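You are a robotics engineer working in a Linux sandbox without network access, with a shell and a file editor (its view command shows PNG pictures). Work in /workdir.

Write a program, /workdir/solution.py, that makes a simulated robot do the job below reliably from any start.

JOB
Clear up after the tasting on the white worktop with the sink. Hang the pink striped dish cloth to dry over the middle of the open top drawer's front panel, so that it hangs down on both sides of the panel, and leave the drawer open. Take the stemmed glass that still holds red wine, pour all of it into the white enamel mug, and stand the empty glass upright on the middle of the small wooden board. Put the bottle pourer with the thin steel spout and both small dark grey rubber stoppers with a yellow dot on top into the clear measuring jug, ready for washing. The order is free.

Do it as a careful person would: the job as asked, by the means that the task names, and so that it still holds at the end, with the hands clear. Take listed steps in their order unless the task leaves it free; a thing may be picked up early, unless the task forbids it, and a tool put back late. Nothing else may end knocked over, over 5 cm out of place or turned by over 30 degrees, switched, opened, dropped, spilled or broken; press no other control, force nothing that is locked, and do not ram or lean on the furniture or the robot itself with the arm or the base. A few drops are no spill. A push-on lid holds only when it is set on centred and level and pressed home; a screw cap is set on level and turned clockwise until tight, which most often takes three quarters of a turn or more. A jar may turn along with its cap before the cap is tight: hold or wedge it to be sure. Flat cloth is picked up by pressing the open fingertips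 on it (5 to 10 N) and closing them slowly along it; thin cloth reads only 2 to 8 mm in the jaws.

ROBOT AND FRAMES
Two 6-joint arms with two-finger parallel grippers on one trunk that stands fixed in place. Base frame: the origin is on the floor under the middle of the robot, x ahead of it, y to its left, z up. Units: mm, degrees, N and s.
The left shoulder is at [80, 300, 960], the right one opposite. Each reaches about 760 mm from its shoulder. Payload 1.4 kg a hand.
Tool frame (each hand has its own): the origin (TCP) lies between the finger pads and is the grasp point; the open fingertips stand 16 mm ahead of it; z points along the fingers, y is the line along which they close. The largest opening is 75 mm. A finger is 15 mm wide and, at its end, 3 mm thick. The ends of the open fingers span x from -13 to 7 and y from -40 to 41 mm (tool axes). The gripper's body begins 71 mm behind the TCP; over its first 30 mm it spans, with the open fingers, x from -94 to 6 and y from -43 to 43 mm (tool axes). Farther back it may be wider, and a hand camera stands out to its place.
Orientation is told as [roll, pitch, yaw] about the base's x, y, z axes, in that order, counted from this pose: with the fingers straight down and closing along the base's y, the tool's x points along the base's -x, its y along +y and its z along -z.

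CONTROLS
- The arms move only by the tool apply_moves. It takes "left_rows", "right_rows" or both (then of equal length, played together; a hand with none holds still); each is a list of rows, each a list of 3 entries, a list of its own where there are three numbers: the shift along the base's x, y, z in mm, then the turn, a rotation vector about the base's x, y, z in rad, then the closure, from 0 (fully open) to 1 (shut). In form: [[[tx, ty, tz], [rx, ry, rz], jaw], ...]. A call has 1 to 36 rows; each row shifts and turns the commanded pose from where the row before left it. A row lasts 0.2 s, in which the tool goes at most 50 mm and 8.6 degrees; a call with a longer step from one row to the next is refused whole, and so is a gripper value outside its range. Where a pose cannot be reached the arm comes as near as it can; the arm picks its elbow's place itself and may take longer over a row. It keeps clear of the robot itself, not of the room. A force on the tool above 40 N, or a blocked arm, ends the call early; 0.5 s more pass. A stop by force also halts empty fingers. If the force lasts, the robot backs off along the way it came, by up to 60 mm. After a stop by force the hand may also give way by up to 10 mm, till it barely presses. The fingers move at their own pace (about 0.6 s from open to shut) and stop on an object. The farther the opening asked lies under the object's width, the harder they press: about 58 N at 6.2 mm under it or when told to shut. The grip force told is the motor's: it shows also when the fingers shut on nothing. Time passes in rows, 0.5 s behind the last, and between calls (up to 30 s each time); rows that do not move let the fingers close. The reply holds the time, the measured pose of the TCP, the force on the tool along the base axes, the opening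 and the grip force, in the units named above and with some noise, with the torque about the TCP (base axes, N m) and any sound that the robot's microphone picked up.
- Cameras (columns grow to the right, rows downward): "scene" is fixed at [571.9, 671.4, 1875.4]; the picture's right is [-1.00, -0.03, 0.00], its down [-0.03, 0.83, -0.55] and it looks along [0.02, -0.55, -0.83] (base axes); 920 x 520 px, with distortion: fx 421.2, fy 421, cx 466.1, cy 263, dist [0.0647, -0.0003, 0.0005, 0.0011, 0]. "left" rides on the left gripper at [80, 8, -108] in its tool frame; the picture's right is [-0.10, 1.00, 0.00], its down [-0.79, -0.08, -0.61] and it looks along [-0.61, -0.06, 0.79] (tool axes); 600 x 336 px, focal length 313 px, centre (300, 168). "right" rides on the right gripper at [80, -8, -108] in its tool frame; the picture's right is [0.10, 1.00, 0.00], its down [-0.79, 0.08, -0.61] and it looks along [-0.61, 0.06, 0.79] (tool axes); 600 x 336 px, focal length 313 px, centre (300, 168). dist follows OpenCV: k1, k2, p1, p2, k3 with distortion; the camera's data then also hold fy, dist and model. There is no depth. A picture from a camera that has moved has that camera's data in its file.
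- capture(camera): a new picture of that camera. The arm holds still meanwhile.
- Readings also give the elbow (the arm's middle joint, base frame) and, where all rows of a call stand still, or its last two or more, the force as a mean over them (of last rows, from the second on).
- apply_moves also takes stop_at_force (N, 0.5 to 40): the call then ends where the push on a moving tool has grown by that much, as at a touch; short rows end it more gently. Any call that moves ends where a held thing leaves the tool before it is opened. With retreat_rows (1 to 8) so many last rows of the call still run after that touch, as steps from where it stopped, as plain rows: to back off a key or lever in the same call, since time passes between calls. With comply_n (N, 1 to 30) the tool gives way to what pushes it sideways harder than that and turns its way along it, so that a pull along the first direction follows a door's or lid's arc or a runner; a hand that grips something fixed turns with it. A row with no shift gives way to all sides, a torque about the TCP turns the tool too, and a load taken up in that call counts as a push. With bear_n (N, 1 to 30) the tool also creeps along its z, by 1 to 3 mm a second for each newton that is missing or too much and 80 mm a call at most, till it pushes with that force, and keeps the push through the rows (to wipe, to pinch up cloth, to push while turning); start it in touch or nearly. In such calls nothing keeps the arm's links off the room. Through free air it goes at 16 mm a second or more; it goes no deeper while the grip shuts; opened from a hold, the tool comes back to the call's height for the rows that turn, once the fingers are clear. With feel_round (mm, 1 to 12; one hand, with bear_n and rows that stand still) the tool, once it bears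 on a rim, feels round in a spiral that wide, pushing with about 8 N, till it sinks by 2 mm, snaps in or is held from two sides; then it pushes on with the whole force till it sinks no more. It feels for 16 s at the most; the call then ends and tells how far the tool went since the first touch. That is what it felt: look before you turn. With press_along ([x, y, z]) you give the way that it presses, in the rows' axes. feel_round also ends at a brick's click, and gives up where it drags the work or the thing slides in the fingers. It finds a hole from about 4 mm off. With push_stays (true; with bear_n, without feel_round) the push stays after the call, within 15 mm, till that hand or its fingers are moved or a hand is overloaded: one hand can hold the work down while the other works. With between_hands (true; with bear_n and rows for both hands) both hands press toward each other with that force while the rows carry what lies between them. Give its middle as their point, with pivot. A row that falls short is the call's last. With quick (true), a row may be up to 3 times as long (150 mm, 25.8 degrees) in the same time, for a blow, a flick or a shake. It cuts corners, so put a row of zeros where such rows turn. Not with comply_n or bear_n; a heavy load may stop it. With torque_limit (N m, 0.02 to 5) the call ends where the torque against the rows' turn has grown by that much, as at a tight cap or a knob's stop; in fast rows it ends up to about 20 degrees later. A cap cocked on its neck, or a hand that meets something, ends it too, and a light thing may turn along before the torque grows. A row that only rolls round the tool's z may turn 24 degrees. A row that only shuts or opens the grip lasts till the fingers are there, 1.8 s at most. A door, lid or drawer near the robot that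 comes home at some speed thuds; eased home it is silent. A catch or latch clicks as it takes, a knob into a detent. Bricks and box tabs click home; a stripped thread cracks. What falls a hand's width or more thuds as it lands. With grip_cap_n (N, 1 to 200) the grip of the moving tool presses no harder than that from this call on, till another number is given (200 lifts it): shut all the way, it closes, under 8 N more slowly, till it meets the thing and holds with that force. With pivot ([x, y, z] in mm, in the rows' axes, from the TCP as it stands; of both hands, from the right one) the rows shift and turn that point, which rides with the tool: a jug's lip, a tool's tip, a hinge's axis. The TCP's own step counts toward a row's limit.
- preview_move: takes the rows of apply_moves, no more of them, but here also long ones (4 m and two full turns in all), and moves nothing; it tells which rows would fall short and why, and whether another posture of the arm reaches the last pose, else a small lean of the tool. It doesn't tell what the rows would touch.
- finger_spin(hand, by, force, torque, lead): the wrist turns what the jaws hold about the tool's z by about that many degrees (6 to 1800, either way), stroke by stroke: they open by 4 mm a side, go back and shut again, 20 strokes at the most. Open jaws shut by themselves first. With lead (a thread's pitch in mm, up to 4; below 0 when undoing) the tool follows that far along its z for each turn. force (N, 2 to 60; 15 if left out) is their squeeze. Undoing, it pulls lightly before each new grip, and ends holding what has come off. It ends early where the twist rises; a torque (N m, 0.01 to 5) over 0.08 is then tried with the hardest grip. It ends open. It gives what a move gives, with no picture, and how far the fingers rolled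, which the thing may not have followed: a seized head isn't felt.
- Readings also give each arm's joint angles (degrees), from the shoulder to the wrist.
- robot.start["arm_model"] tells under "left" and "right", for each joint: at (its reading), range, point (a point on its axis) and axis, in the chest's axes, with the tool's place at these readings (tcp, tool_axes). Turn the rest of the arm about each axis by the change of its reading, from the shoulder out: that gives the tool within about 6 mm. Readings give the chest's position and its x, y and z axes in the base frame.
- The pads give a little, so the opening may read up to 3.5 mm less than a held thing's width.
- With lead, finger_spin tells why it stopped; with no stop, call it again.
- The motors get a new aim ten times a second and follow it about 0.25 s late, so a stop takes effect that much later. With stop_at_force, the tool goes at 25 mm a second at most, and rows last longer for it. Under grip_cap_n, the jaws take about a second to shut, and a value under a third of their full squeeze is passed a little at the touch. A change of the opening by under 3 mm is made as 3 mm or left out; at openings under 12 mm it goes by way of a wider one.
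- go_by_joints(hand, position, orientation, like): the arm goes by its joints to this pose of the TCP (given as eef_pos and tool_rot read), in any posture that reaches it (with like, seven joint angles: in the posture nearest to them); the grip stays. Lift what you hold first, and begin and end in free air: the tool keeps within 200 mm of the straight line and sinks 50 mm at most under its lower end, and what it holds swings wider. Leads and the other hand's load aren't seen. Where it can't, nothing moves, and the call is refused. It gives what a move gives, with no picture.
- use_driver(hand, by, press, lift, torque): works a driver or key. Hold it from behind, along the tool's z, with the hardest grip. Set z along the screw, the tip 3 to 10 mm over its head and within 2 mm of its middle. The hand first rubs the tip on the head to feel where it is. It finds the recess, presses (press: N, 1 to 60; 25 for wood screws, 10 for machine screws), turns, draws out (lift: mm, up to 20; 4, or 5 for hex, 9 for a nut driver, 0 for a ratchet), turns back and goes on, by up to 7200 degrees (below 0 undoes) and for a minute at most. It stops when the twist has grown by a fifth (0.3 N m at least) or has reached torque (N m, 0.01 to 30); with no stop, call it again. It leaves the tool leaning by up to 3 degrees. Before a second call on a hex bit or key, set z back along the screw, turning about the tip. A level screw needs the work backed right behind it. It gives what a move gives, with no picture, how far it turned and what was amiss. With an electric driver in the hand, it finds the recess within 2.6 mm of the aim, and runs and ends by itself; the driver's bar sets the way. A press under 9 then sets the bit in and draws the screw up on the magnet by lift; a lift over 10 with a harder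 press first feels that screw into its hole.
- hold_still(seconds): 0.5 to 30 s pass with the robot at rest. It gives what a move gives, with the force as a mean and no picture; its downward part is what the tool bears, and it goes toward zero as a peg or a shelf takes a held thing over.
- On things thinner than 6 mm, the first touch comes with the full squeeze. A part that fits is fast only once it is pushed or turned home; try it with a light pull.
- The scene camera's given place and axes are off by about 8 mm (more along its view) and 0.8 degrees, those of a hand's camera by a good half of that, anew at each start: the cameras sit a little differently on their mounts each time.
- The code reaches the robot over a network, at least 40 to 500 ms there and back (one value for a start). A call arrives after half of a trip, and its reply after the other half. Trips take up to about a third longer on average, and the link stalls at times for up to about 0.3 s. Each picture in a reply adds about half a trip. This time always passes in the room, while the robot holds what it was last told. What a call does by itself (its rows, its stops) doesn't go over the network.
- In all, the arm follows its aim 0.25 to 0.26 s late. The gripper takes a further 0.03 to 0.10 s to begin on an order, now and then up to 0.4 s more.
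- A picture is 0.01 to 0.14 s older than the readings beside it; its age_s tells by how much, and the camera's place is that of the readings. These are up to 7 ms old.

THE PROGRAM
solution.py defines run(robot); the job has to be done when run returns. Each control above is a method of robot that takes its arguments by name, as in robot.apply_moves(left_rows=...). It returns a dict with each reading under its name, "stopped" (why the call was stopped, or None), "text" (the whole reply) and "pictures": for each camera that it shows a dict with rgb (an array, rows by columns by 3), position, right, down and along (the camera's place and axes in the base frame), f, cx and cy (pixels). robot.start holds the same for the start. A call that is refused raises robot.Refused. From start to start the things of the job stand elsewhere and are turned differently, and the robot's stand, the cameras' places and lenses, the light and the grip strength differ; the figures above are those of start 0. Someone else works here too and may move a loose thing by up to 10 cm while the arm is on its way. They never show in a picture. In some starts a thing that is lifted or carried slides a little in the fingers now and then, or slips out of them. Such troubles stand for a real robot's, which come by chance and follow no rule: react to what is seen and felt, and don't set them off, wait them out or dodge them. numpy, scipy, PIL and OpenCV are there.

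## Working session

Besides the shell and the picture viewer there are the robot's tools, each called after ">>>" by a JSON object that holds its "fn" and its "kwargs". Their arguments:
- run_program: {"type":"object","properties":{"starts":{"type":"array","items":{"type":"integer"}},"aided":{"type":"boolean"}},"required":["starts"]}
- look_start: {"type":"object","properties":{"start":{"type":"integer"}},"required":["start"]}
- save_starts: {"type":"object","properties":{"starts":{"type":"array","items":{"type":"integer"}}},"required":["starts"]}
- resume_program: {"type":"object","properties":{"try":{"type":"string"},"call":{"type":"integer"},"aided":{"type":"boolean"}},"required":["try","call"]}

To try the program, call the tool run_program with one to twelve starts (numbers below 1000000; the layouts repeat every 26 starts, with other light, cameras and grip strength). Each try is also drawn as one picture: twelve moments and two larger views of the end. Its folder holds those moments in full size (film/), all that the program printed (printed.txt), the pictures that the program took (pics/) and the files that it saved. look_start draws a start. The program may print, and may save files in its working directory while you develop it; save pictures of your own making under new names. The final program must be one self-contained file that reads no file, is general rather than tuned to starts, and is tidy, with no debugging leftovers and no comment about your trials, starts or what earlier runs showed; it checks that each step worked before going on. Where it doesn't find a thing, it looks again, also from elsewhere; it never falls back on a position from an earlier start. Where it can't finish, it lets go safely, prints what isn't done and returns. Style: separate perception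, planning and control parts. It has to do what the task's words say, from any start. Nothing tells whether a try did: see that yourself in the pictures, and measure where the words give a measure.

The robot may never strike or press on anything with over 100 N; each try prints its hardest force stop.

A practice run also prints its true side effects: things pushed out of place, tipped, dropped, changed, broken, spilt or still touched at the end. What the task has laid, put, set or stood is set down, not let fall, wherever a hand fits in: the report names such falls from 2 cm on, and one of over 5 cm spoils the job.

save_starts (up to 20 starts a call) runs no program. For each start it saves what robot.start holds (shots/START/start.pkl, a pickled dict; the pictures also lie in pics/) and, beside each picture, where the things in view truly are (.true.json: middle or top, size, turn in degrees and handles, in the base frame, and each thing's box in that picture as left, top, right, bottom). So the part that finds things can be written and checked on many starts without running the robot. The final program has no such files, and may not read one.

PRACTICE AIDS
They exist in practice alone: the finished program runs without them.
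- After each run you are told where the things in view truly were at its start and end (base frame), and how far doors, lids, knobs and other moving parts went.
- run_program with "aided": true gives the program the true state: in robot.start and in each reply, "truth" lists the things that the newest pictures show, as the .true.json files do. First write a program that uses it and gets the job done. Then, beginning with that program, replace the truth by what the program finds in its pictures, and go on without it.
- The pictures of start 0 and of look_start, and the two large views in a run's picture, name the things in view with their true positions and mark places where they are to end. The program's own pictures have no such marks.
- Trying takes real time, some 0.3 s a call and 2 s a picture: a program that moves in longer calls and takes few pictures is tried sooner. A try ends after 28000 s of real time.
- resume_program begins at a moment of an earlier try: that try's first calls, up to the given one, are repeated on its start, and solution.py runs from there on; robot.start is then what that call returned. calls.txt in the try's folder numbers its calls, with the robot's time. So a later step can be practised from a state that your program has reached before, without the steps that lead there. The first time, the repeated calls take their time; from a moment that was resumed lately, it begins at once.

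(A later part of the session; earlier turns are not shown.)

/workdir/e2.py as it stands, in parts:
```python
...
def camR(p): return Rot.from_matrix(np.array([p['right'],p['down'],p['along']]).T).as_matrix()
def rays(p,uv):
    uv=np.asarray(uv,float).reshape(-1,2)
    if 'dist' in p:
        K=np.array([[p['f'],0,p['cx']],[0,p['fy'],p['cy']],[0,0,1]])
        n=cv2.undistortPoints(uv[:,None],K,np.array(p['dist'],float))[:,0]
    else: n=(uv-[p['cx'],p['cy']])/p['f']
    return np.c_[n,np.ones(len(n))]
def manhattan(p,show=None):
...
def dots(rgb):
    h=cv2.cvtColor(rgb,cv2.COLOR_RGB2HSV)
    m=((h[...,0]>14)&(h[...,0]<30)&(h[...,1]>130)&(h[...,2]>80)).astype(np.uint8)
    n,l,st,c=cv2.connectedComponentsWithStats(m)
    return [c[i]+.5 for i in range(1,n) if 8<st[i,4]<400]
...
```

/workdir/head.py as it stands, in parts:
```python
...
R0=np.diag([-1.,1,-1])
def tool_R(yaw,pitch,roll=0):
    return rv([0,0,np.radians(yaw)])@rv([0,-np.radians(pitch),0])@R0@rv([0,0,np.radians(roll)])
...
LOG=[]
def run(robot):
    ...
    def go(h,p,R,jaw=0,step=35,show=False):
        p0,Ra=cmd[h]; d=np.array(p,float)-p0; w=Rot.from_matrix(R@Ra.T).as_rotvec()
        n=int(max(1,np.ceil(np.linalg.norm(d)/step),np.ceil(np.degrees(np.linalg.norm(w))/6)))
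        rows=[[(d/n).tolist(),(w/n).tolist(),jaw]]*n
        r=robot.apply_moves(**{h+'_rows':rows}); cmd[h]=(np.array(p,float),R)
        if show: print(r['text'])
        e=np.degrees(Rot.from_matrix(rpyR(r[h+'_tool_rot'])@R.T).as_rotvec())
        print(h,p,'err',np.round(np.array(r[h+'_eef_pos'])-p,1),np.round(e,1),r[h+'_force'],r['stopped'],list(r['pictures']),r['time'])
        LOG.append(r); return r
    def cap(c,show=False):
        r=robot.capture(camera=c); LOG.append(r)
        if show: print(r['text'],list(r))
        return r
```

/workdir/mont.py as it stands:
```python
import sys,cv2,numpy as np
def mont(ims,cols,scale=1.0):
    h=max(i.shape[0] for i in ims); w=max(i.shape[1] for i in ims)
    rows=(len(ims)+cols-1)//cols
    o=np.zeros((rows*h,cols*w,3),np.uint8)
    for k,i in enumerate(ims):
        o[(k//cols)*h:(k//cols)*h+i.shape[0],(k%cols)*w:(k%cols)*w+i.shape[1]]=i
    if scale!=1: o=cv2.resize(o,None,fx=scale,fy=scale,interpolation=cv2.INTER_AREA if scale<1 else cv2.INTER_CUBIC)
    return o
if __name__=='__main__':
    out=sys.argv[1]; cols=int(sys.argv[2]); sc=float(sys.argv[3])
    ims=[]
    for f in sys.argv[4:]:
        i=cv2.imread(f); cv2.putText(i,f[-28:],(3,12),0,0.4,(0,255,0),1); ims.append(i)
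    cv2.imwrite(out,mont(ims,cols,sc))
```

>>> {"fn": "run_program", "kwargs": {"starts": [9], "aided": true}}

```text
start 9: the program ran to its end; ended at 23 s after 15 calls; force stops 0; side effects: none; picture: runs/004_start9/film.png
truly, at the start (base frame, mm): dish cloth middle [721.0, -199.0, 911.0], its own corners [[563.0, -354.0, 907.0], [865.0, -357.0, 911.0], [873.0, -53.0, 911.0], [571.0, -51.0, 910.0]], 100% lying open; used tasting glass middle [650.0, 200.0, 986.0], turned 0.0 degrees; enamel mug middle [785.0, 190.0, 950.0], turned 0.0 degrees; wooden box lid middle [641.0, 44.0, 915.0], turned -78.0 degrees; vacuum stopper middle [610.0, 280.0, 927.0], turned 0.0 degrees; measuring jug middle [626.0, 475.0, 984.0], turned 90.0 degrees; vacuum stopper middle [610.0, 340.0, 927.0], turned 0.0 degrees; bottle pourer middle [687.0, 310.0, 948.0], turned 0.0 degrees; top drawer middle [674.0, -209.0, 787.0], slid to 150.0 (shut 0.0, open 475.0); opened wine bottle middle [355.0, -665.0, 1030.0], turned 180.0 degrees; opened wine bottle middle [245.0, -665.0, 1030.0], turned 180.0 degrees
truly, at the end (base frame, mm): dish cloth middle [721.0, -199.0, 911.0], its own corners [[563.0, -354.0, 907.0], [865.0, -357.0, 911.0], [873.0, -53.0, 911.0], [571.0, -51.0, 910.0]], 100% lying open; used tasting glass middle [650.0, 200.0, 986.0], turned 0.0 degrees; enamel mug middle [785.0, 190.0, 950.0], turned 0.0 degrees; wooden box lid middle [641.0, 44.0, 915.0], turned -78.0 degrees; vacuum stopper middle [610.0, 280.0, 927.0], turned 0.0 degrees; measuring jug middle [626.0, 475.0, 984.0], turned 90.0 degrees; vacuum stopper middle [610.0, 340.0, 927.0], turned 0.0 degrees; bottle pourer middle [687.0, 310.0, 948.0], turned 0.0 degrees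; top drawer middle [674.0, -209.0, 787.0], slid to 150.0 (shut 0.0, open 475.0); opened wine bottle middle [355.0, -665.0, 1030.0], turned 180.0 degrees; opened wine bottle middle [245.0, -665.0, 1030.0], turned 180.0 degrees
truly, parts that move: top drawer slides from 0 (shut) to 475 (open) mm: 150 at the start, 150 to 150 on the way, 150 at the end
left [400, 300, 1050] err [ 2.5 -0.8 -2.7] [ 0.   0.2 -0.2] [-0.2, -0.4, -2.5] None [] 1.7
left [480, 400, 1300] err [ 0.8 -1.9 -2.1] [ 0.3  0.6 -0.4] [3.0, -0.6, 3.5] None [] 4.7
left [480, 400, 1300] err [ 2.7  0.2 -2.8] [-0.4  0.5  0.1] [0.0, 0.9, 0.2] None [] 8.8
left [480, 400, 1300] err [ 1.8 -1.  -1.1] [ 0.2  0.6 -0.3] [2.8, 0.2, 4.4] None [] 14.2
left [480, 400, 1300] err [ 2.  -0.9 -0.9] [ 0.2  0.3 -0.2] [1.2, -0.5, 0.7] None [] 15.7
left [480, 400, 1300] err [ 2.  -0.8 -0.9] [ 0.2  0.3 -0.2] [2.0, -0.1, 1.1] None [] 16.5
left [480, 400, 1300] err [ 2.3 -0.2 -2.1] [-0.6  0.4 -0. ] [4.1, 0.8, 5.6] None [] 20.6
time: 21.9
left_eef_pos: [482.0, 399.7, 1298.0]
left_tool_rot: [82.3, -44.9, -69.5]
left_force: [0.7, 0.6, 1.2]
left_mean force: [1.35, 0.78, 1.96]
left_ft_torque: [-0.03, -0.02, 0.01]
left_width: 44.9
left_finger_force: 0.1
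left_joint angles: [-5.8, -7.6, 0.0, 80.2, 23.0, 99.2, -44.0]
left_elbow: [44.9, 298.0, 1222.1]
right_eef_pos: [399.2, -302.9, 884.6]
right_tool_rot: [-0.4, -0.5, 0.1]
right_force: [0.4, 0.8, 1.2]
right_mean force: [-0.03, -0.05, -0.03]
right_ft_torque: [0.03, -0.02, -0.01]
right_width: 74.9
right_finger_force: 0.0
right_joint angles: [-0.3, 26.8, 0.0, 93.2, 59.5, 90.4, -0.4]
right_elbow: [198.9, -301.1, 1196.0]
left joints allow a turn about the tool's z of: [70.0, -160.0]
chest position: [0.1, 0.2, 960.0]
chest axes: [[1.0, 0.0, 0.0], [0.0, 1.0, 0.0], [0.0, 0.0, 1.0]]
left [480, 400, 1300] err [ 2.  -0.3 -2. ] [-0.3  0.4  0.1] [0.7, 0.6, 1.2] None [] 21.9
time: 22.7
left_eef_pos: [482.0, 399.6, 1298.0]
left_tool_rot: [82.3, -44.9, -69.5]
left_force: [0.4, 0.9, 0.6]
left_mean force: [1.06, 0.75, 0.96]
left_ft_torque: [-0.04, 0.01, -0.01]
left_width: 44.9
left_finger_force: 0.0
left_joint angles: [-5.8, -7.6, 0.0, 80.2, 23.0, 99.2, -44.0]
left_elbow: [44.9, 298.0, 1222.1]
right_eef_pos: [399.2, -302.9, 884.6]
right_tool_rot: [-0.4, -0.5, 0.1]
right_force: [0.3, -0.5, -1.2]
right_mean force: [-0.18, -0.11, 0.14]
right_ft_torque: [-0.01, 0.0, 0.03]
right_width: 74.9
right_finger_force: 0.0
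right_joint angles: [-0.3, 26.8, 0.0, 93.2, 59.5, 90.4, -0.4]
right_elbow: [198.9, -301.1, 1196.0]
left joints allow a turn about the tool's z of: [70.0, -160.0]
chest position: [0.1, 0.2, 960.0]
chest axes: [[1.0, 0.0, 0.0], [0.0, 1.0, 0.0], [0.0, 0.0, 1.0]]
left [480, 400, 1300] err [ 2.  -0.4 -2. ] [-0.3  0.4  0.1] [0.4, 0.9, 0.6] None [] 22.7
```

```bash
cd /workdir; cat > e3.py <<'E'
import pickle,numpy as np,sys,cv2
from e2 import *
from mont import mont
def rpyR(r): return Rot.from_euler('xyz',r,degrees=True).as_matrix()@R0
def proj(p,X,R=None):
    R=camR(p) if R is None else R
    d=(np.array(X,float).reshape(-1,3)-p['position'])@R
    n=d[:,:2]/d[:,2:]
    if 'dist' in p:
        k1,k2,p1,p2,k3=p['dist']; r2=(n**2).sum(1); x,y=n.T
        k=1+k1*r2+k2*r2**2
        n=np.c_[x*k+2*p1*x*y+p2*(r2+2*x*x),y*k+p1*(r2+2*y*y)+2*p2*x*y]
    return n*[p['f'],p.get('fy',p['f'])]+[p['cx'],p['cy']]
if __name__=='__main__':
  L=pickle.load(open(sys.argv[1],'rb')); ims=[]
  for r in L:
    if not r['pictures']: q=r; continue
    p=r['pictures']['scene']; t=np.array(q['left_eef_pos']); R=rpyR(q['left_tool_rot'])
    im=(255*(p['rgb'][...,::-1]/255.)**0.55).astype(np.uint8)
    c=proj(p,t+R@[-20,0,-90])[0].astype(int)
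    im=cv2.resize(im,None,fx=2,fy=2,interpolation=cv2.INTER_CUBIC)
    B=np.array([[x,y,z] for x in(-94,6) for y in(-43,43) for z in(-71,-101)]+[[0,0,0],[80,8,-108],[0,40,16],[0,-40,16]])
    for u in proj(p,t+B@R.T): cv2.circle(im,tuple((u*2).astype(int)),2,(0,255,0),-1)
    im=cv2.copyMakeBorder(im,300,300,300,300,0)
    ims.append(im[2*c[1]:2*c[1]+600,2*c[0]:2*c[0]+600])
  cv2.imwrite('v/a.png',mont(ims,3))
E
python3 e3.py runs/004_start9/log.pkl
```

```text
(no output)
```

View /workdir/v/a.png

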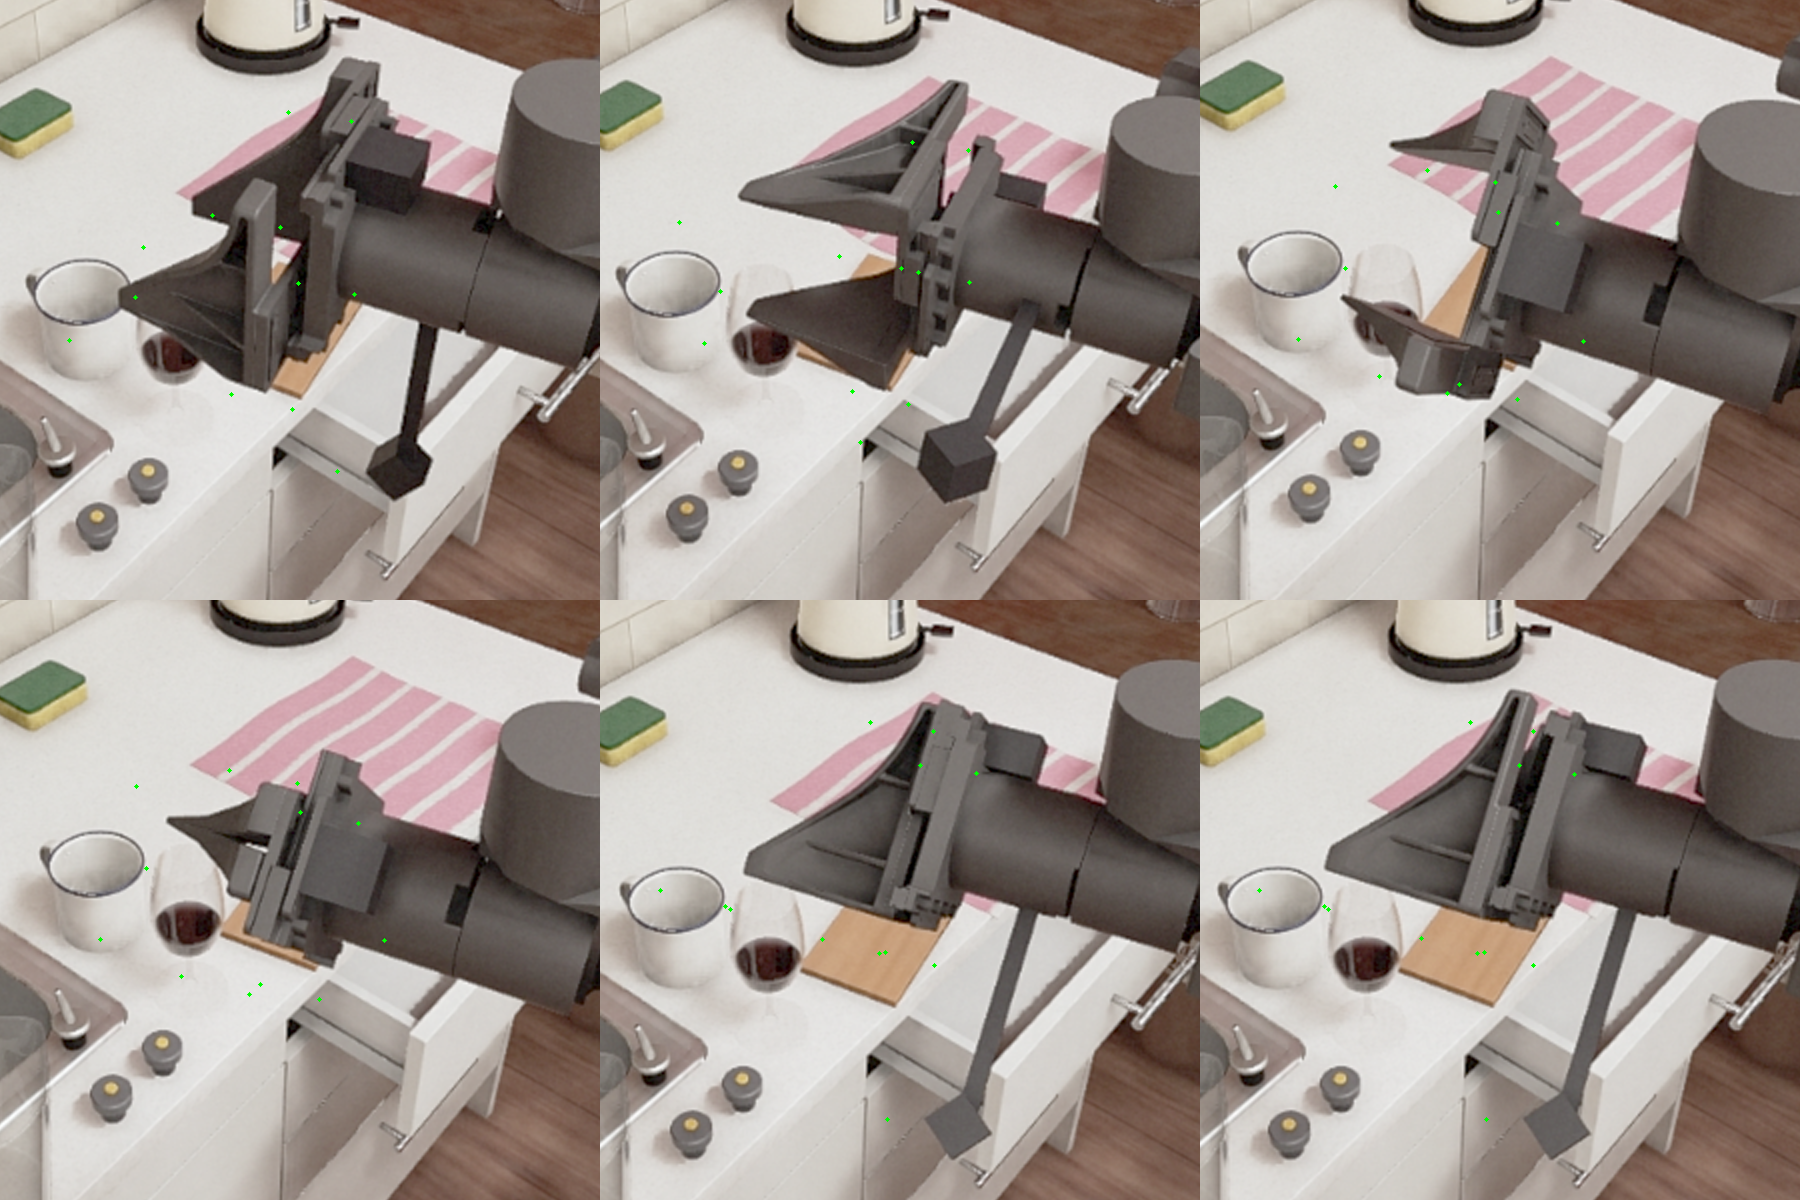

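```bash
cd /workdir; cat > e4.py <<'E'
import pickle,numpy as np,sys,cv2,json
from e3 import *
for s in range(26):
    d=pickle.load(open(f'shots/{s}/start.pkl','rb')); p=d['pictures']['scene']
    T=json.load(open(f'shots/{s}/pics/000_scene.true.json'))['things']
    R,ev=manhattan(p)
    w=np.degrees(Rot.from_matrix(R@camR(p).T).as_rotvec())
    D=np.array(dots(p['rgb']) or [[0,0]]); o=[]
    for t in T:
        if t['name']=='vacuum stopper':
            X=np.array(t['centre'])+[0,0,17]
            u=proj(p,X)[0]; k=np.linalg.norm(D-u,axis=1).argmin()
            if np.linalg.norm(D[k]-u)<25:
              for RR in (camR(p),R):
                v=RR@rays(p,D[k])[0]; o.append((p['position']+v*(944-p['position'][2])/v[2]-X)[:2])
              break
    print(s,w,ev.round(-2),*o)
E
python3 e4.py
```

```text
0 [ 0.  -0.6  0.1] [2000. 4300. 8700.] [-7.5  0.5] [2.2 0.9]
1 [-0.  -0.3 -0.6] [2000. 4000. 9400.] [-1.5 56. ] [ 0.1 53.8]
2 [ 1.5 -0.7 -0.3] [ 1400.  2300. 10100.] [ -6.2 -20.3] [-1.3 -1.8]
3 [ 1.1 -0.3  1.1] [ 1900.  2700. 10400.] [ -5.4 -27.1] [ 3.9 -0.7]
4 [ 1.1  0.8 -0.3] [3700. 4400. 8500.]
5 [-0.6 -1.  -0.2] [2100. 3900. 8500.] [-19.4  18.2] [-6.2  5.9]
6 [-0.5 -0.2  0.3] [2300. 4500. 8900.] [ 0.1 15. ] [5.6 4.8]
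7 [-1.3 -0.   0.1] [1500. 2300. 9700.] [-7.6 19.5] [-4.2 -1.3]
8 [-0.4  0.2  0.6] [2200. 4600. 8700.] [-0.8  9.3] [-0.5  2.7]
9 [0.5 0.3 1.1] [1600. 2100. 9600.] [  0.9 -17.8] [1.2 1.6]
10 [0.6 0.3 0.1] [ 2100.  3500. 10200.] [  9.3 -13.7] [ 3.2 -1. ]
11 [ 0.2 -0.1  0. ] [1800. 4100. 9100.] [-0.2  0.2] [2.3 3.9]
12 [0.2 0.9 0.3] [ 2200.  3600. 10900.]
13 [-0.5 -0.1 -0.2] [ 2100.  3000. 10000.] [-5.9 17.6] [-4.6  7.9]
14 [0.3 0.9 0.3] [1900. 2500. 9400.] [13.8 -5.5] [1.9 5.3]
15 [ 0.1  0.1 -0.7] [1900. 2700. 9200.] [-1.7  1.5] [-7.5 -2.5]
16 [-0.   0.2  0.4] [2800. 3400. 9300.] [-7.6  5.8] [-6.   6.3]
17 [ 0.2  0.2 -0.1] [ 2500.  4300. 10100.] [ 1.8 -6.9] [-2.3 -3.2]
18 [-0.5 -0.   0.7] [1800. 2300. 9700.] [-1.2 -3.4] [ 4.7 -7.9]
19 [-0.2 -1.   0. ] [ 1900.  2600. 10000.] [-21.3   3.6] [-2.9 -1.2]
20 [-0.4  0.1 -0.1] [1400. 2000. 9400.] [-14.4  19.1] [-15.1  11.6]
21 [0.7 0.6 0.3] [2200. 3300. 9800.]
22 [ 0.  -0.6 -0. ] [2200. 4100. 9600.] [-11.4  -0.8] [-1.1 -0.9]
23 [ 0.6 -0.3 -0.2] [2400. 2800. 8800.] [-4.3 45.8] [-0.2 58.6]
24 [-0.1  0.6  0.6] [ 2300.  3800. 10200.] [ 0.7 -5.4] [-4.5 -4.1]
25 [-0.8  0.1 -0.4] [2300. 3000. 9900.] [ 3.2 31.6] [-0.1 16.4]
```

```bash
cd /workdir; cat > e5.py <<'E'
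import pickle,numpy as np,sys,cv2,json
from e3 import *
def board_corners(t):
    c=np.array(t['centre']); a=np.radians(t['yaw'])
    return np.array([[c[0]+u*np.cos(a)-v*np.sin(a),c[1]+u*np.sin(a)+v*np.cos(a),920] for u,v in((80,50),(-80,50),(-80,-50),(80,-50))])
def truecam(s):
    d=pickle.load(open(f'shots/{s}/start.pkl','rb')); p=dict(d['pictures']['scene'])
    T=json.load(open(f'shots/{s}/pics/000_scene.true.json'))['things']
    R,ev=manhattan(p)
    cl=[t for t in T if t['name']=='dish cloth'][0]
    def box(t,pos):
        q=dict(p,position=pos)
        if 'corners' in t: X=t['corners']
        else:
            X=board_corners(t); X=np.r_[X,X-[0,0,10]]
        u=proj(q,X,R); return np.r_[u.min(0),u.max(0)]
    D=np.array(dots(p['rgb']) or [[0,0]]); obs=[]
    for t in T:
        if t['name']=='vacuum stopper':
            X=np.array(t['centre'])+[0,0,17]
            u=proj(p,X,R)[0]; k=np.linalg.norm(D-u,axis=1).argmin()
            if np.linalg.norm(D[k]-u)<9: obs.append((X,D[k]))
    def f(x):
        r=[box(t,p['position']+x)-t['box'] for t in T if t['name'] in('wooden box lid',)]
        r+=[2*(proj(dict(p,position=p['position']+x),X,R)[0]-u) for X,u in obs]
        return np.concatenate(r+[x/15])
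    o=least_squares(f,np.zeros(3))
    p['position']=p['position']+o.x; p['right'],p['down'],p['along']=R.T
    return p,T,o.x,len(obs)
def ortho(p,O,U,V,w,h):
    g=np.mgrid[:h,:w].reshape(2,-1)
    X=np.array(O)+g[1][:,None]*np.array(U)+g[0][:,None]*np.array(V)
    u=(proj(p,X)-.5).astype(np.float32)
    return cv2.remap(p['rgb'][...,::-1],u[:,0].reshape(h,w),u[:,1].reshape(h,w),cv2.INTER_CUBIC)
if __name__=='__main__':
    acc=[]
    for s in range(26):
        p,T,x,n=truecam(s); print(s,x,n,end=' | ')
        if s in(6,11,21) or n<2: continue
        acc.append(ortho(p,[1250,800,910],[0,-1,0],[-1,0,0],1400,900))
    o=np.median(acc,0).astype(np.uint8)
    for x in range(400,1250,100): cv2.putText(o,'-%d'%x,(0,1250-x+4),0,.4,(255,0,0))
    for y in range(-500,800,100): cv2.line(o,(800-y,880),(800-y,900),(255,0,0)); cv2.putText(o,'%d'%y,(800-y,890),0,.4,(255,0,0))
    cv2.imwrite('v/a.png',o)
E
python3 e5.py
```

```text
0 [-1.7 -3.7 -8.7] 1 | 1 [-1.5  8.7  7. ] 1 | 2 [ 5.6  1.2 -5. ] 2 | 3 [-7.2  3.5  5.3] 2 | 4 [ 9.3  9.4 -3.5] 0 | 5 [ 5.8 -3.9  0.4] 2 | 6 [-5.7 -3.   2.4] 1 | 7 [ 5.3  0.9 -3. ] 2 | 8 [ 2.  -4.3 -8.4] 2 | 9 [-3.6  1.7  4. ] 2 | 10 [-2.3 -0.1 -3.9] 2 | 11 [-1.6 -3.5 -1. ] 2 | 12 [-1.7 61.3 38.4] 0 | 13 [ 3.  -7.3  3.5] 1 | 14 [-3.1  2.2  9.3] 2 | 15 [6.2 3.3 1.7] 2 | 16 [5.3 1.4 7.4] 2 | 17 [  4.5  -0.  -10.2] 2 | 18 [  2.6   4.8 -11.3] 1 | 19 [0.2 2.6 5.9] 1 | 20 [ 9.9 -5.3  8. ] 0 | 21 [-8.8  1.2  0.4] 0 | 22 [1.2 2.6 5.7] 1 | 23 [-0.1  3.3  4.7] 1 | 24 [3.  7.8 7.6] 1 | 25 [  1.7 -19.7  -9.1] 2 | 
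```

View /workdir/v/a.png

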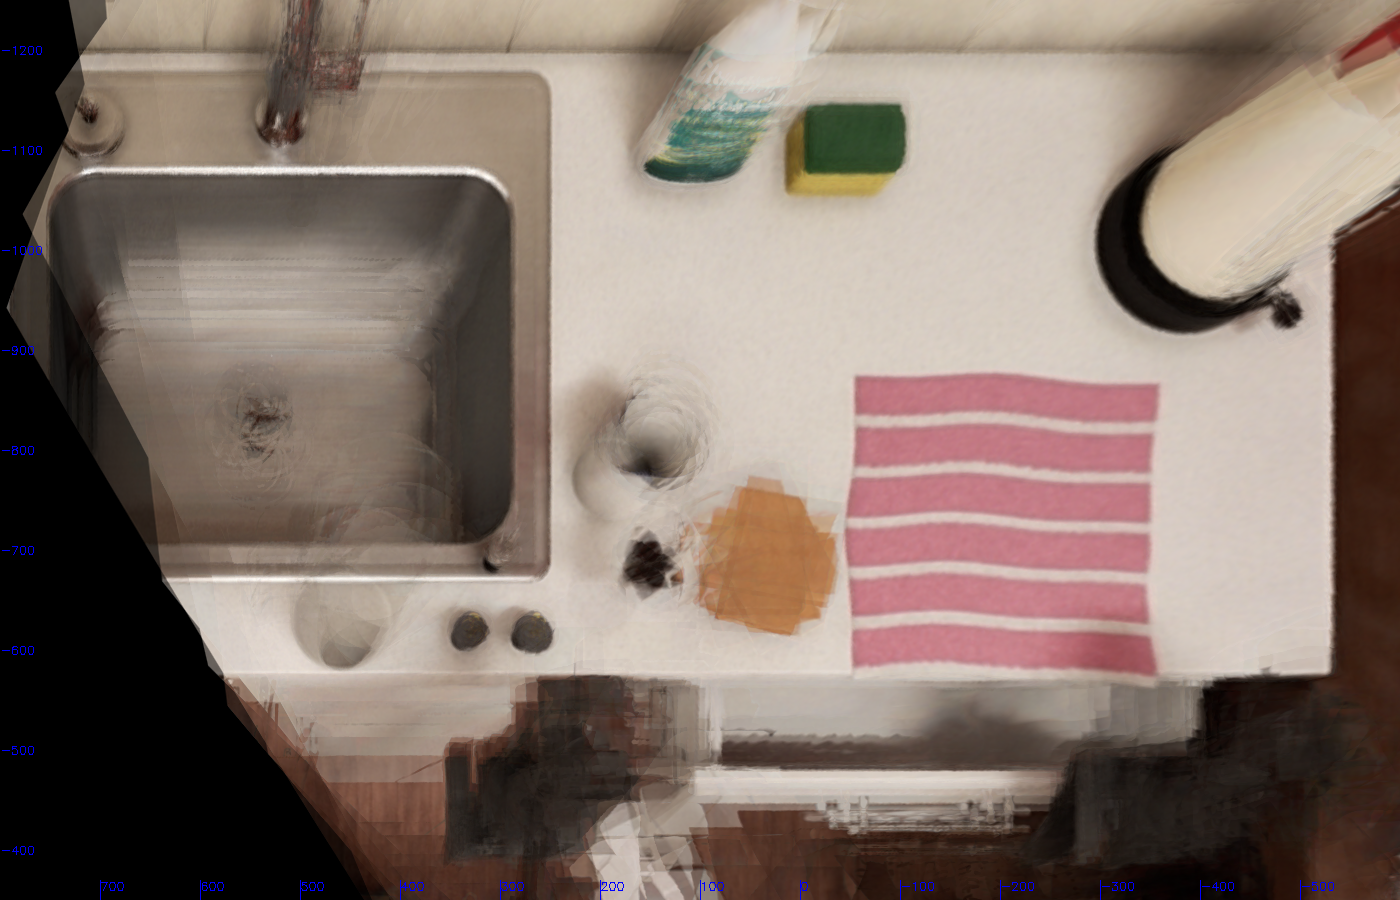

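```bash
cd /workdir; python3 - <<'E'
s=open('head.py').read().replace("        print(h,p,'err'","        if r['stopped']: print(h,p,'err'")
s+='''    go('left',[400,300,1000],tool_R(0,10))
    for p,o in [([400,300,1100],(0,22)),([420,200,1090],(-25,25)),([420,380,1090],(15,25)),([540,285,990],(0,35)),([480,285,1010],(0,40)),([540,220,1010],(-10,60)),([540,220,1010],(-10,75)),
        ([520,220,1200],(-10,80)),([700,120,1200],(-15,85)),([700,120,1200],(-15,85,60)),([700,120,1200],(-15,85,110)),([700,120,1200],(-15,85,0)),([700,120,1200],(-15,85,-60)),([700,120,1200],(-15,85,-110)),
        ([660,40,1190],(-22,80)),([680,20,1030],(-25,75)),([560,60,1150],(-25,55)),([500,300,1180],(0,50)),([580,450,1150],(15,58)),([400,300,1100],(0,22))]:
        go('left',p,tool_R(*o)); cap('left')
    go('right',[380,-300,1000],tool_R(0,10))
    for p,o in [([350,-230,1080],(10,15)),([500,-220,1030],(10,28)),([560,-205,970],(10,33)),([380,-205,980],(5,10)),([420,-50,1090],(35,30))]:
        go('right',p,tool_R(*o)); cap('right')
    pickle.dump(LOG,open('log.pkl','wb'))
'''
open('solution.py','w').write(s)
E
```

```text
(no output)
```

>>> {"fn": "run_program", "kwargs": {"starts": [9,2,3,5], "aided": true}}

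```text
start 9: the program ran to its end; ended at 58 s after 52 calls; force stops 0; side effects: none; picture: runs/005_start9/film.png
truly, at the start (base frame, mm): dish cloth middle [721.0, -199.0, 911.0], its own corners [[563.0, -354.0, 907.0], [865.0, -357.0, 911.0], [873.0, -53.0, 911.0], [571.0, -51.0, 910.0]], 100% lying open; used tasting glass middle [650.0, 200.0, 986.0], turned 0.0 degrees; enamel mug middle [785.0, 190.0, 950.0], turned 0.0 degrees; wooden box lid middle [641.0, 44.0, 915.0], turned -78.0 degrees; vacuum stopper middle [610.0, 280.0, 927.0], turned 0.0 degrees; measuring jug middle [626.0, 475.0, 984.0], turned 90.0 degrees; vacuum stopper middle [610.0, 340.0, 927.0], turned 0.0 degrees; bottle pourer middle [687.0, 310.0, 948.0], turned 0.0 degrees; top drawer middle [674.0, -209.0, 787.0], slid to 150.0 (shut 0.0, open 475.0); opened wine bottle middle [355.0, -665.0, 1030.0], turned 180.0 degrees; opened wine bottle middle [245.0, -665.0, 1030.0], turned 180.0 degrees
truly, at the end (base frame, mm): dish cloth middle [721.0, -199.0, 911.0], its own corners [[563.0, -354.0, 907.0], [865.0, -357.0, 911.0], [873.0, -53.0, 911.0], [571.0, -51.0, 910.0]], 100% lying open; used tasting glass middle [650.0, 200.0, 986.0], turned 0.0 degrees; enamel mug middle [785.0, 190.0, 950.0], turned 0.0 degrees; wooden box lid middle [641.0, 44.0, 915.0], turned -78.0 degrees; vacuum stopper middle [610.0, 280.0, 927.0], turned 0.0 degrees; measuring jug middle [626.0, 475.0, 984.0], turned 90.0 degrees; vacuum stopper middle [610.0, 340.0, 927.0], turned 0.0 degrees; bottle pourer middle [687.0, 310.0, 948.0], turned 0.0 degrees; top drawer middle [674.0, -209.0, 787.0], slid to 150.0 (shut 0.0, open 475.0)
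truly, parts that move: top drawer slides from 0 (shut) to 475 (open) mm: 150 at the start, 150 to 150 on the way, 150 at the end; spray bottle trigger turns from 0 (shut) to 20 (open) degrees: -0 at the start, -0 to -0 on the way, -0 at the end; kettle switch turns from 0 (shut) to 14 (open) degrees: 0 at the start, 0 to 0 on the way, 0 at the end; second drawer slides from 0 (shut) to 475 (open) mm: 0 at the start, 0 to 0 on the way, 0 at the end

start 2: the program ran to its end; ended at 55 s after 52 calls; force stops 0; side effects: none; picture: runs/005_start2/film.png
truly, at the start (base frame, mm): dish cloth middle [721.0, -199.0, 911.0], its own corners [[563.0, -354.0, 907.0], [865.0, -357.0, 911.0], [873.0, -53.0, 911.0], [571.0, -51.0, 910.0]], 100% lying open; used tasting glass middle [650.0, 200.0, 986.0], turned 0.0 degrees; enamel mug middle [785.0, 190.0, 950.0], turned 0.0 degrees; wooden box lid middle [713.0, 52.0, 915.0], turned 180.0 degrees; vacuum stopper middle [610.0, 280.0, 927.0], turned 0.0 degrees; measuring jug middle [626.0, 475.0, 984.0], turned 90.0 degrees; vacuum stopper middle [610.0, 340.0, 927.0], turned 0.0 degrees; bottle pourer middle [687.0, 310.0, 948.0], turned 0.0 degrees; top drawer middle [674.0, -209.0, 787.0], slid to 150.0 (shut 0.0, open 475.0); opened wine bottle middle [355.0, -665.0, 1030.0], turned 180.0 degrees; opened wine bottle middle [245.0, -665.0, 1030.0], turned 180.0 degrees
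truly, at the end (base frame, mm): dish cloth middle [721.0, -199.0, 911.0], its own corners [[563.0, -354.0, 907.0], [865.0, -357.0, 911.0], [873.0, -53.0, 911.0], [571.0, -51.0, 910.0]], 100% lying open; used tasting glass middle [650.0, 200.0, 986.0], turned 0.0 degrees; enamel mug middle [785.0, 190.0, 950.0], turned 0.0 degrees; wooden box lid middle [713.0, 52.0, 915.0], turned 180.0 degrees; vacuum stopper middle [610.0, 280.0, 927.0], turned 0.0 degrees; measuring jug middle [626.0, 475.0, 984.0], turned 90.0 degrees; vacuum stopper middle [610.0, 340.0, 927.0], turned 0.0 degrees; bottle pourer middle [687.0, 310.0, 948.0], turned 0.0 degrees; top drawer middle [674.0, -209.0, 787.0], slid to 150.0 (shut 0.0, open 475.0)
truly, parts that move: top drawer slides from 0 (shut) to 475 (open) mm: 150 at the start, 150 to 150 on the way, 150 at the end; spray bottle trigger turns from 0 (shut) to 20 (open) degrees: -0 at the start, -0 to -0 on the way, -0 at the end; kettle switch turns from 0 (shut) to 14 (open) degrees: 0 at the start, 0 to 0 on the way, 0 at the end; second drawer slides from 0 (shut) to 475 (open) mm: 0 at the start, 0 to 0 on the way, 0 at the end

start 3: the program ran to its end; ended at 55 s after 52 calls; force stops 0; side effects: none; picture: runs/005_start3/film.png
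truly, at the start (base frame, mm): dish cloth middle [721.0, -199.0, 911.0], its own corners [[563.0, -354.0, 907.0], [865.0, -357.0, 911.0], [873.0, -53.0, 911.0], [571.0, -51.0, 910.0]], 100% lying open; used tasting glass middle [650.0, 200.0, 986.0], turned 0.0 degrees; enamel mug middle [785.0, 190.0, 950.0], turned 0.0 degrees; wooden box lid middle [705.0, 46.0, 915.0], turned 80.0 degrees; vacuum stopper middle [610.0, 280.0, 927.0], turned 0.0 degrees; measuring jug middle [626.0, 475.0, 984.0], turned 90.0 degrees; vacuum stopper middle [610.0, 340.0, 927.0], turned 0.0 degrees; bottle pourer middle [687.0, 310.0, 948.0], turned 0.0 degrees; top drawer middle [674.0, -209.0, 787.0], slid to 150.0 (shut 0.0, open 475.0); opened wine bottle middle [355.0, -665.0, 1030.0], turned 180.0 degrees; opened wine bottle middle [245.0, -665.0, 1030.0], turned 180.0 degrees
truly, at the end (base frame, mm): dish cloth middle [721.0, -199.0, 911.0], its own corners [[563.0, -354.0, 907.0], [865.0, -357.0, 911.0], [873.0, -53.0, 911.0], [571.0, -51.0, 910.0]], 100% lying open; used tasting glass middle [650.0, 200.0, 986.0], turned 0.0 degrees; enamel mug middle [785.0, 190.0, 950.0], turned 0.0 degrees; wooden box lid middle [705.0, 46.0, 915.0], turned 80.0 degrees; vacuum stopper middle [610.0, 280.0, 927.0], turned 0.0 degrees; measuring jug middle [626.0, 475.0, 984.0], turned 90.0 degrees; vacuum stopper middle [610.0, 340.0, 927.0], turned 0.0 degrees; bottle pourer middle [687.0, 310.0, 948.0], turned 0.0 degrees; top drawer middle [674.0, -209.0, 787.0], slid to 150.0 (shut 0.0, open 475.0)
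truly, parts that move: top drawer slides from 0 (shut) to 475 (open) mm: 150 at the start, 150 to 150 on the way, 150 at the end; spray bottle trigger turns from 0 (shut) to 20 (open) degrees: -0 at the start, -0 to -0 on the way, -0 at the end; kettle switch turns from 0 (shut) to 14 (open) degrees: 0 at the start, 0 to 0 on the way, 0 at the end; second drawer slides from 0 (shut) to 475 (open) mm: 0 at the start, 0 to 0 on the way, 0 at the end

start 5: the program ran to its end; ended at 61 s after 52 calls; force stops 0; side effects: none; picture: runs/005_start5/film.png
truly, at the start (base frame, mm): dish cloth middle [721.0, -199.0, 911.0], its own corners [[563.0, -354.0, 907.0], [865.0, -357.0, 911.0], [873.0, -53.0, 911.0], [571.0, -51.0, 910.0]], 100% lying open; used tasting glass middle [650.0, 200.0, 986.0], turned 0.0 degrees; enamel mug middle [785.0, 190.0, 950.0], turned 0.0 degrees; wooden box lid middle [653.0, 54.0, 915.0], turned 169.0 degrees; vacuum stopper middle [610.0, 280.0, 927.0], turned 0.0 degrees; measuring jug middle [626.0, 475.0, 984.0], turned 90.0 degrees; vacuum stopper middle [610.0, 340.0, 927.0], turned 0.0 degrees; bottle pourer middle [687.0, 310.0, 948.0], turned 0.0 degrees; top drawer middle [674.0, -209.0, 787.0], slid to 150.0 (shut 0.0, open 475.0); opened wine bottle middle [355.0, -665.0, 1030.0], turned 180.0 degrees; opened wine bottle middle [245.0, -665.0, 1030.0], turned 180.0 degrees
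truly, at the end (base frame, mm): dish cloth middle [721.0, -199.0, 911.0], its own corners [[563.0, -354.0, 907.0], [865.0, -357.0, 911.0], [873.0, -53.0, 911.0], [571.0, -51.0, 910.0]], 100% lying open; used tasting glass middle [650.0, 200.0, 986.0], turned 0.0 degrees; enamel mug middle [785.0, 190.0, 950.0], turned 0.0 degrees; wooden box lid middle [653.0, 54.0, 915.0], turned 169.0 degrees; vacuum stopper middle [610.0, 280.0, 927.0], turned 0.0 degrees; measuring jug middle [626.0, 475.0, 984.0], turned 90.0 degrees; vacuum stopper middle [610.0, 340.0, 927.0], turned 0.0 degrees; bottle pourer middle [687.0, 310.0, 948.0], turned 0.0 degrees; top drawer middle [674.0, -209.0, 787.0], slid to 150.0 (shut 0.0, open 475.0)
truly, parts that move: top drawer slides from 0 (shut) to 475 (open) mm: 150 at the start, 150 to 150 on the way, 150 at the end; spray bottle trigger turns from 0 (shut) to 20 (open) degrees: -0 at the start, -0 to -0 on the way, -0 at the end; kettle switch turns from 0 (shut) to 14 (open) degrees: 0 at the start, 0 to 0 on the way, 0 at the end; second drawer slides from 0 (shut) to 475 (open) mm: 0 at the start, 0 to 0 on the way, 0 at the end
```

```bash
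cd /workdir; python3 mont.py v/a.png 4 0.75 $(ls runs/005_start2/pics/0*_left.png | tail -n 20); du -sh runs; df -h . | tail -1
```

```text
148M	runs
/dev/vda        252G  1.6G   80G   2% /
```

View /workdir/v/a.png

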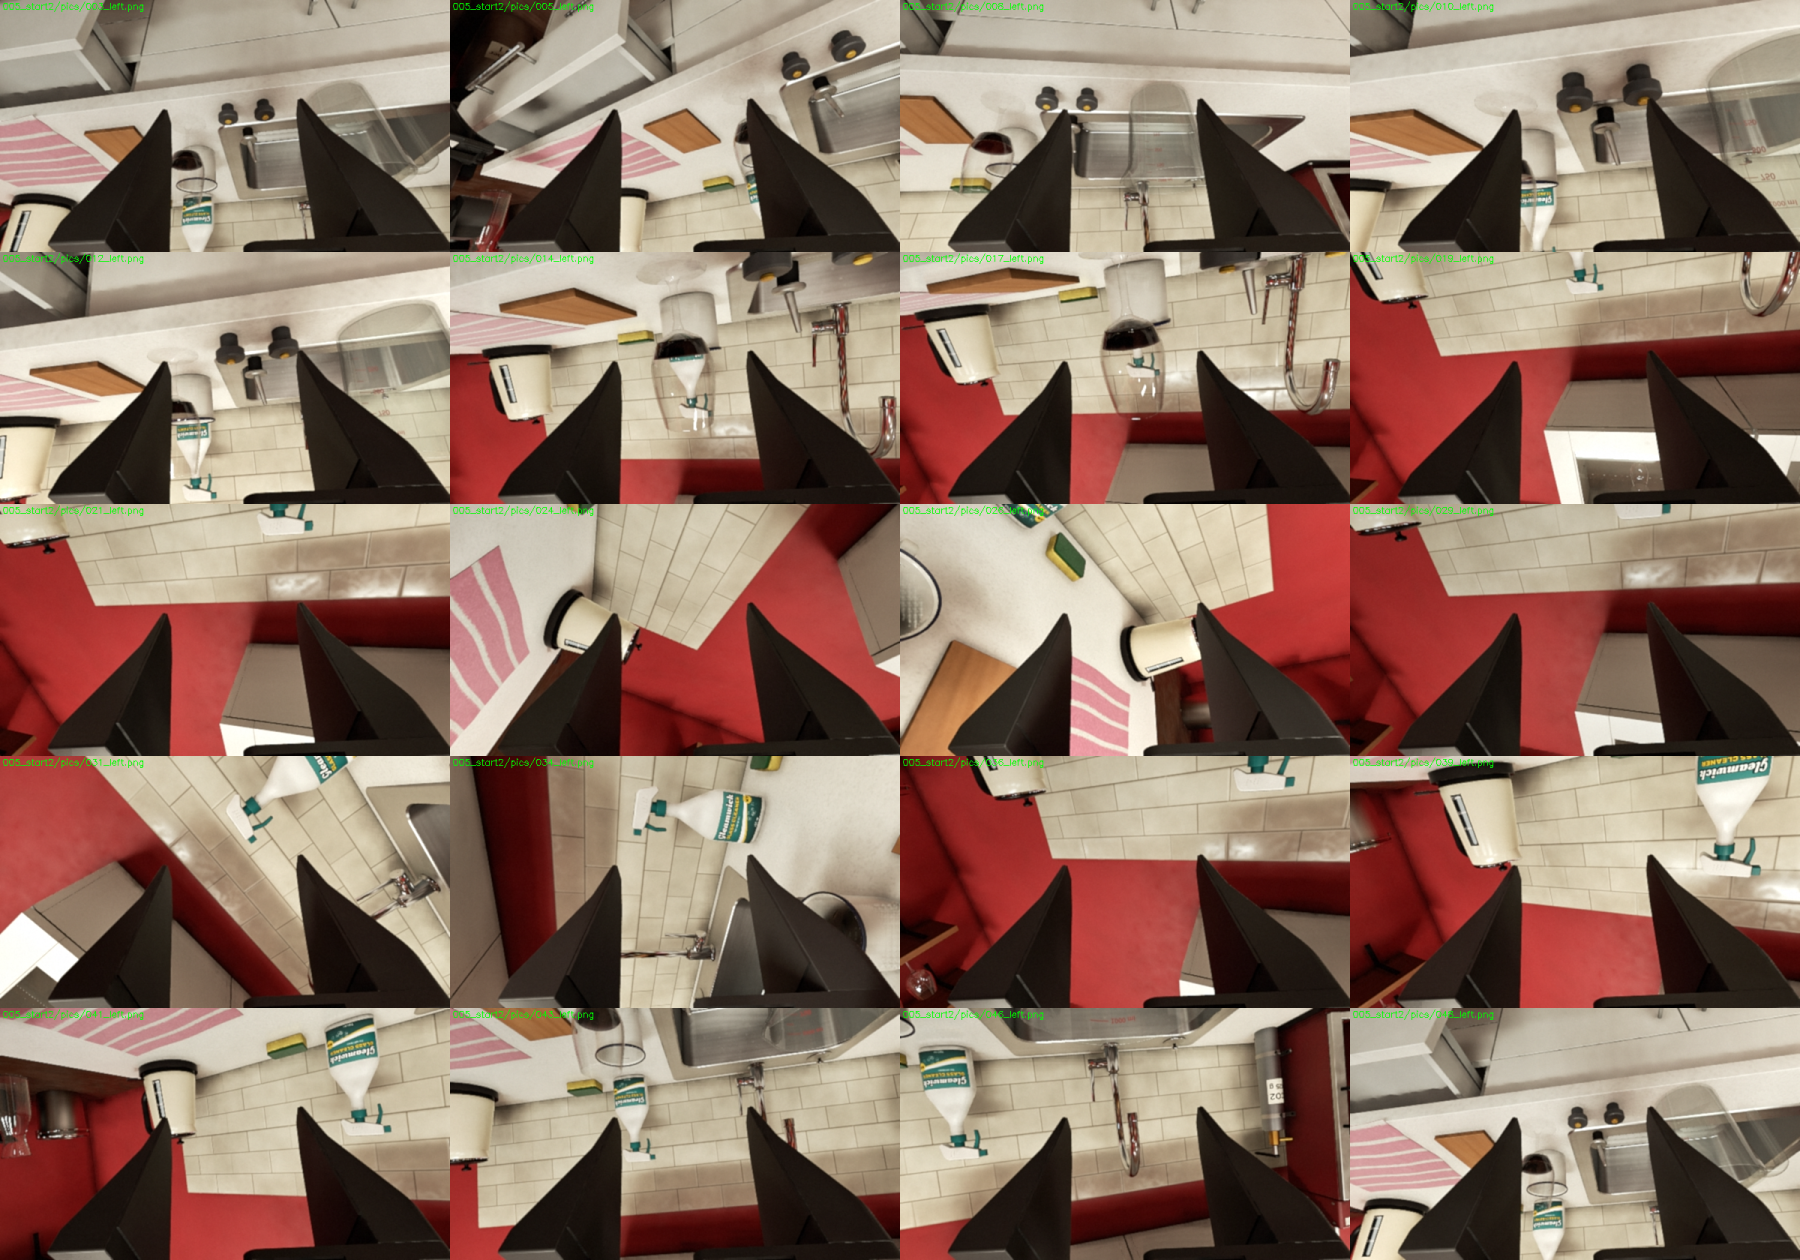

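```bash
cd /workdir; cat > e6.py <<'E'
from e5 import *
acc=[];acc2=[];acc3=[]
for s in (2,3,7,9,10,14,15,19,17,22,24,16):
    p,T,x,n=truecam(s)
    acc.append(ortho(p,[1197,900,1400],[0,-1,0],[0,0,-1],1600,520))
    acc2.append(ortho(p,[462,900,920],[0,-1,0],[0,0,-1],1600,260))
def med(a):
    a=np.array(a,float); a[a.sum(-1)==0]=np.nan
    return np.nan_to_num(np.nanmedian(a,0)).astype(np.uint8)
o=np.vstack([med(acc),med(acc2)])
for z in range(900,1400,50): cv2.putText(o,'-%d'%z,(0,1400-z+4),0,.4,(255,0,0))
for z in range(700,920,50): cv2.putText(o,'-%d'%z,(0,520+920-z+4),0,.4,(255,0,0))
for y in range(-600,900,100): cv2.line(o,(900-y,500),(900-y,530),(255,0,0)); cv2.putText(o,'%d'%y,(900-y,515),0,.4,(255,0,0))
cv2.imwrite('v/a.png',o)
E
python3 e6.py 2>/dev/null
```

```text
(no output)
```

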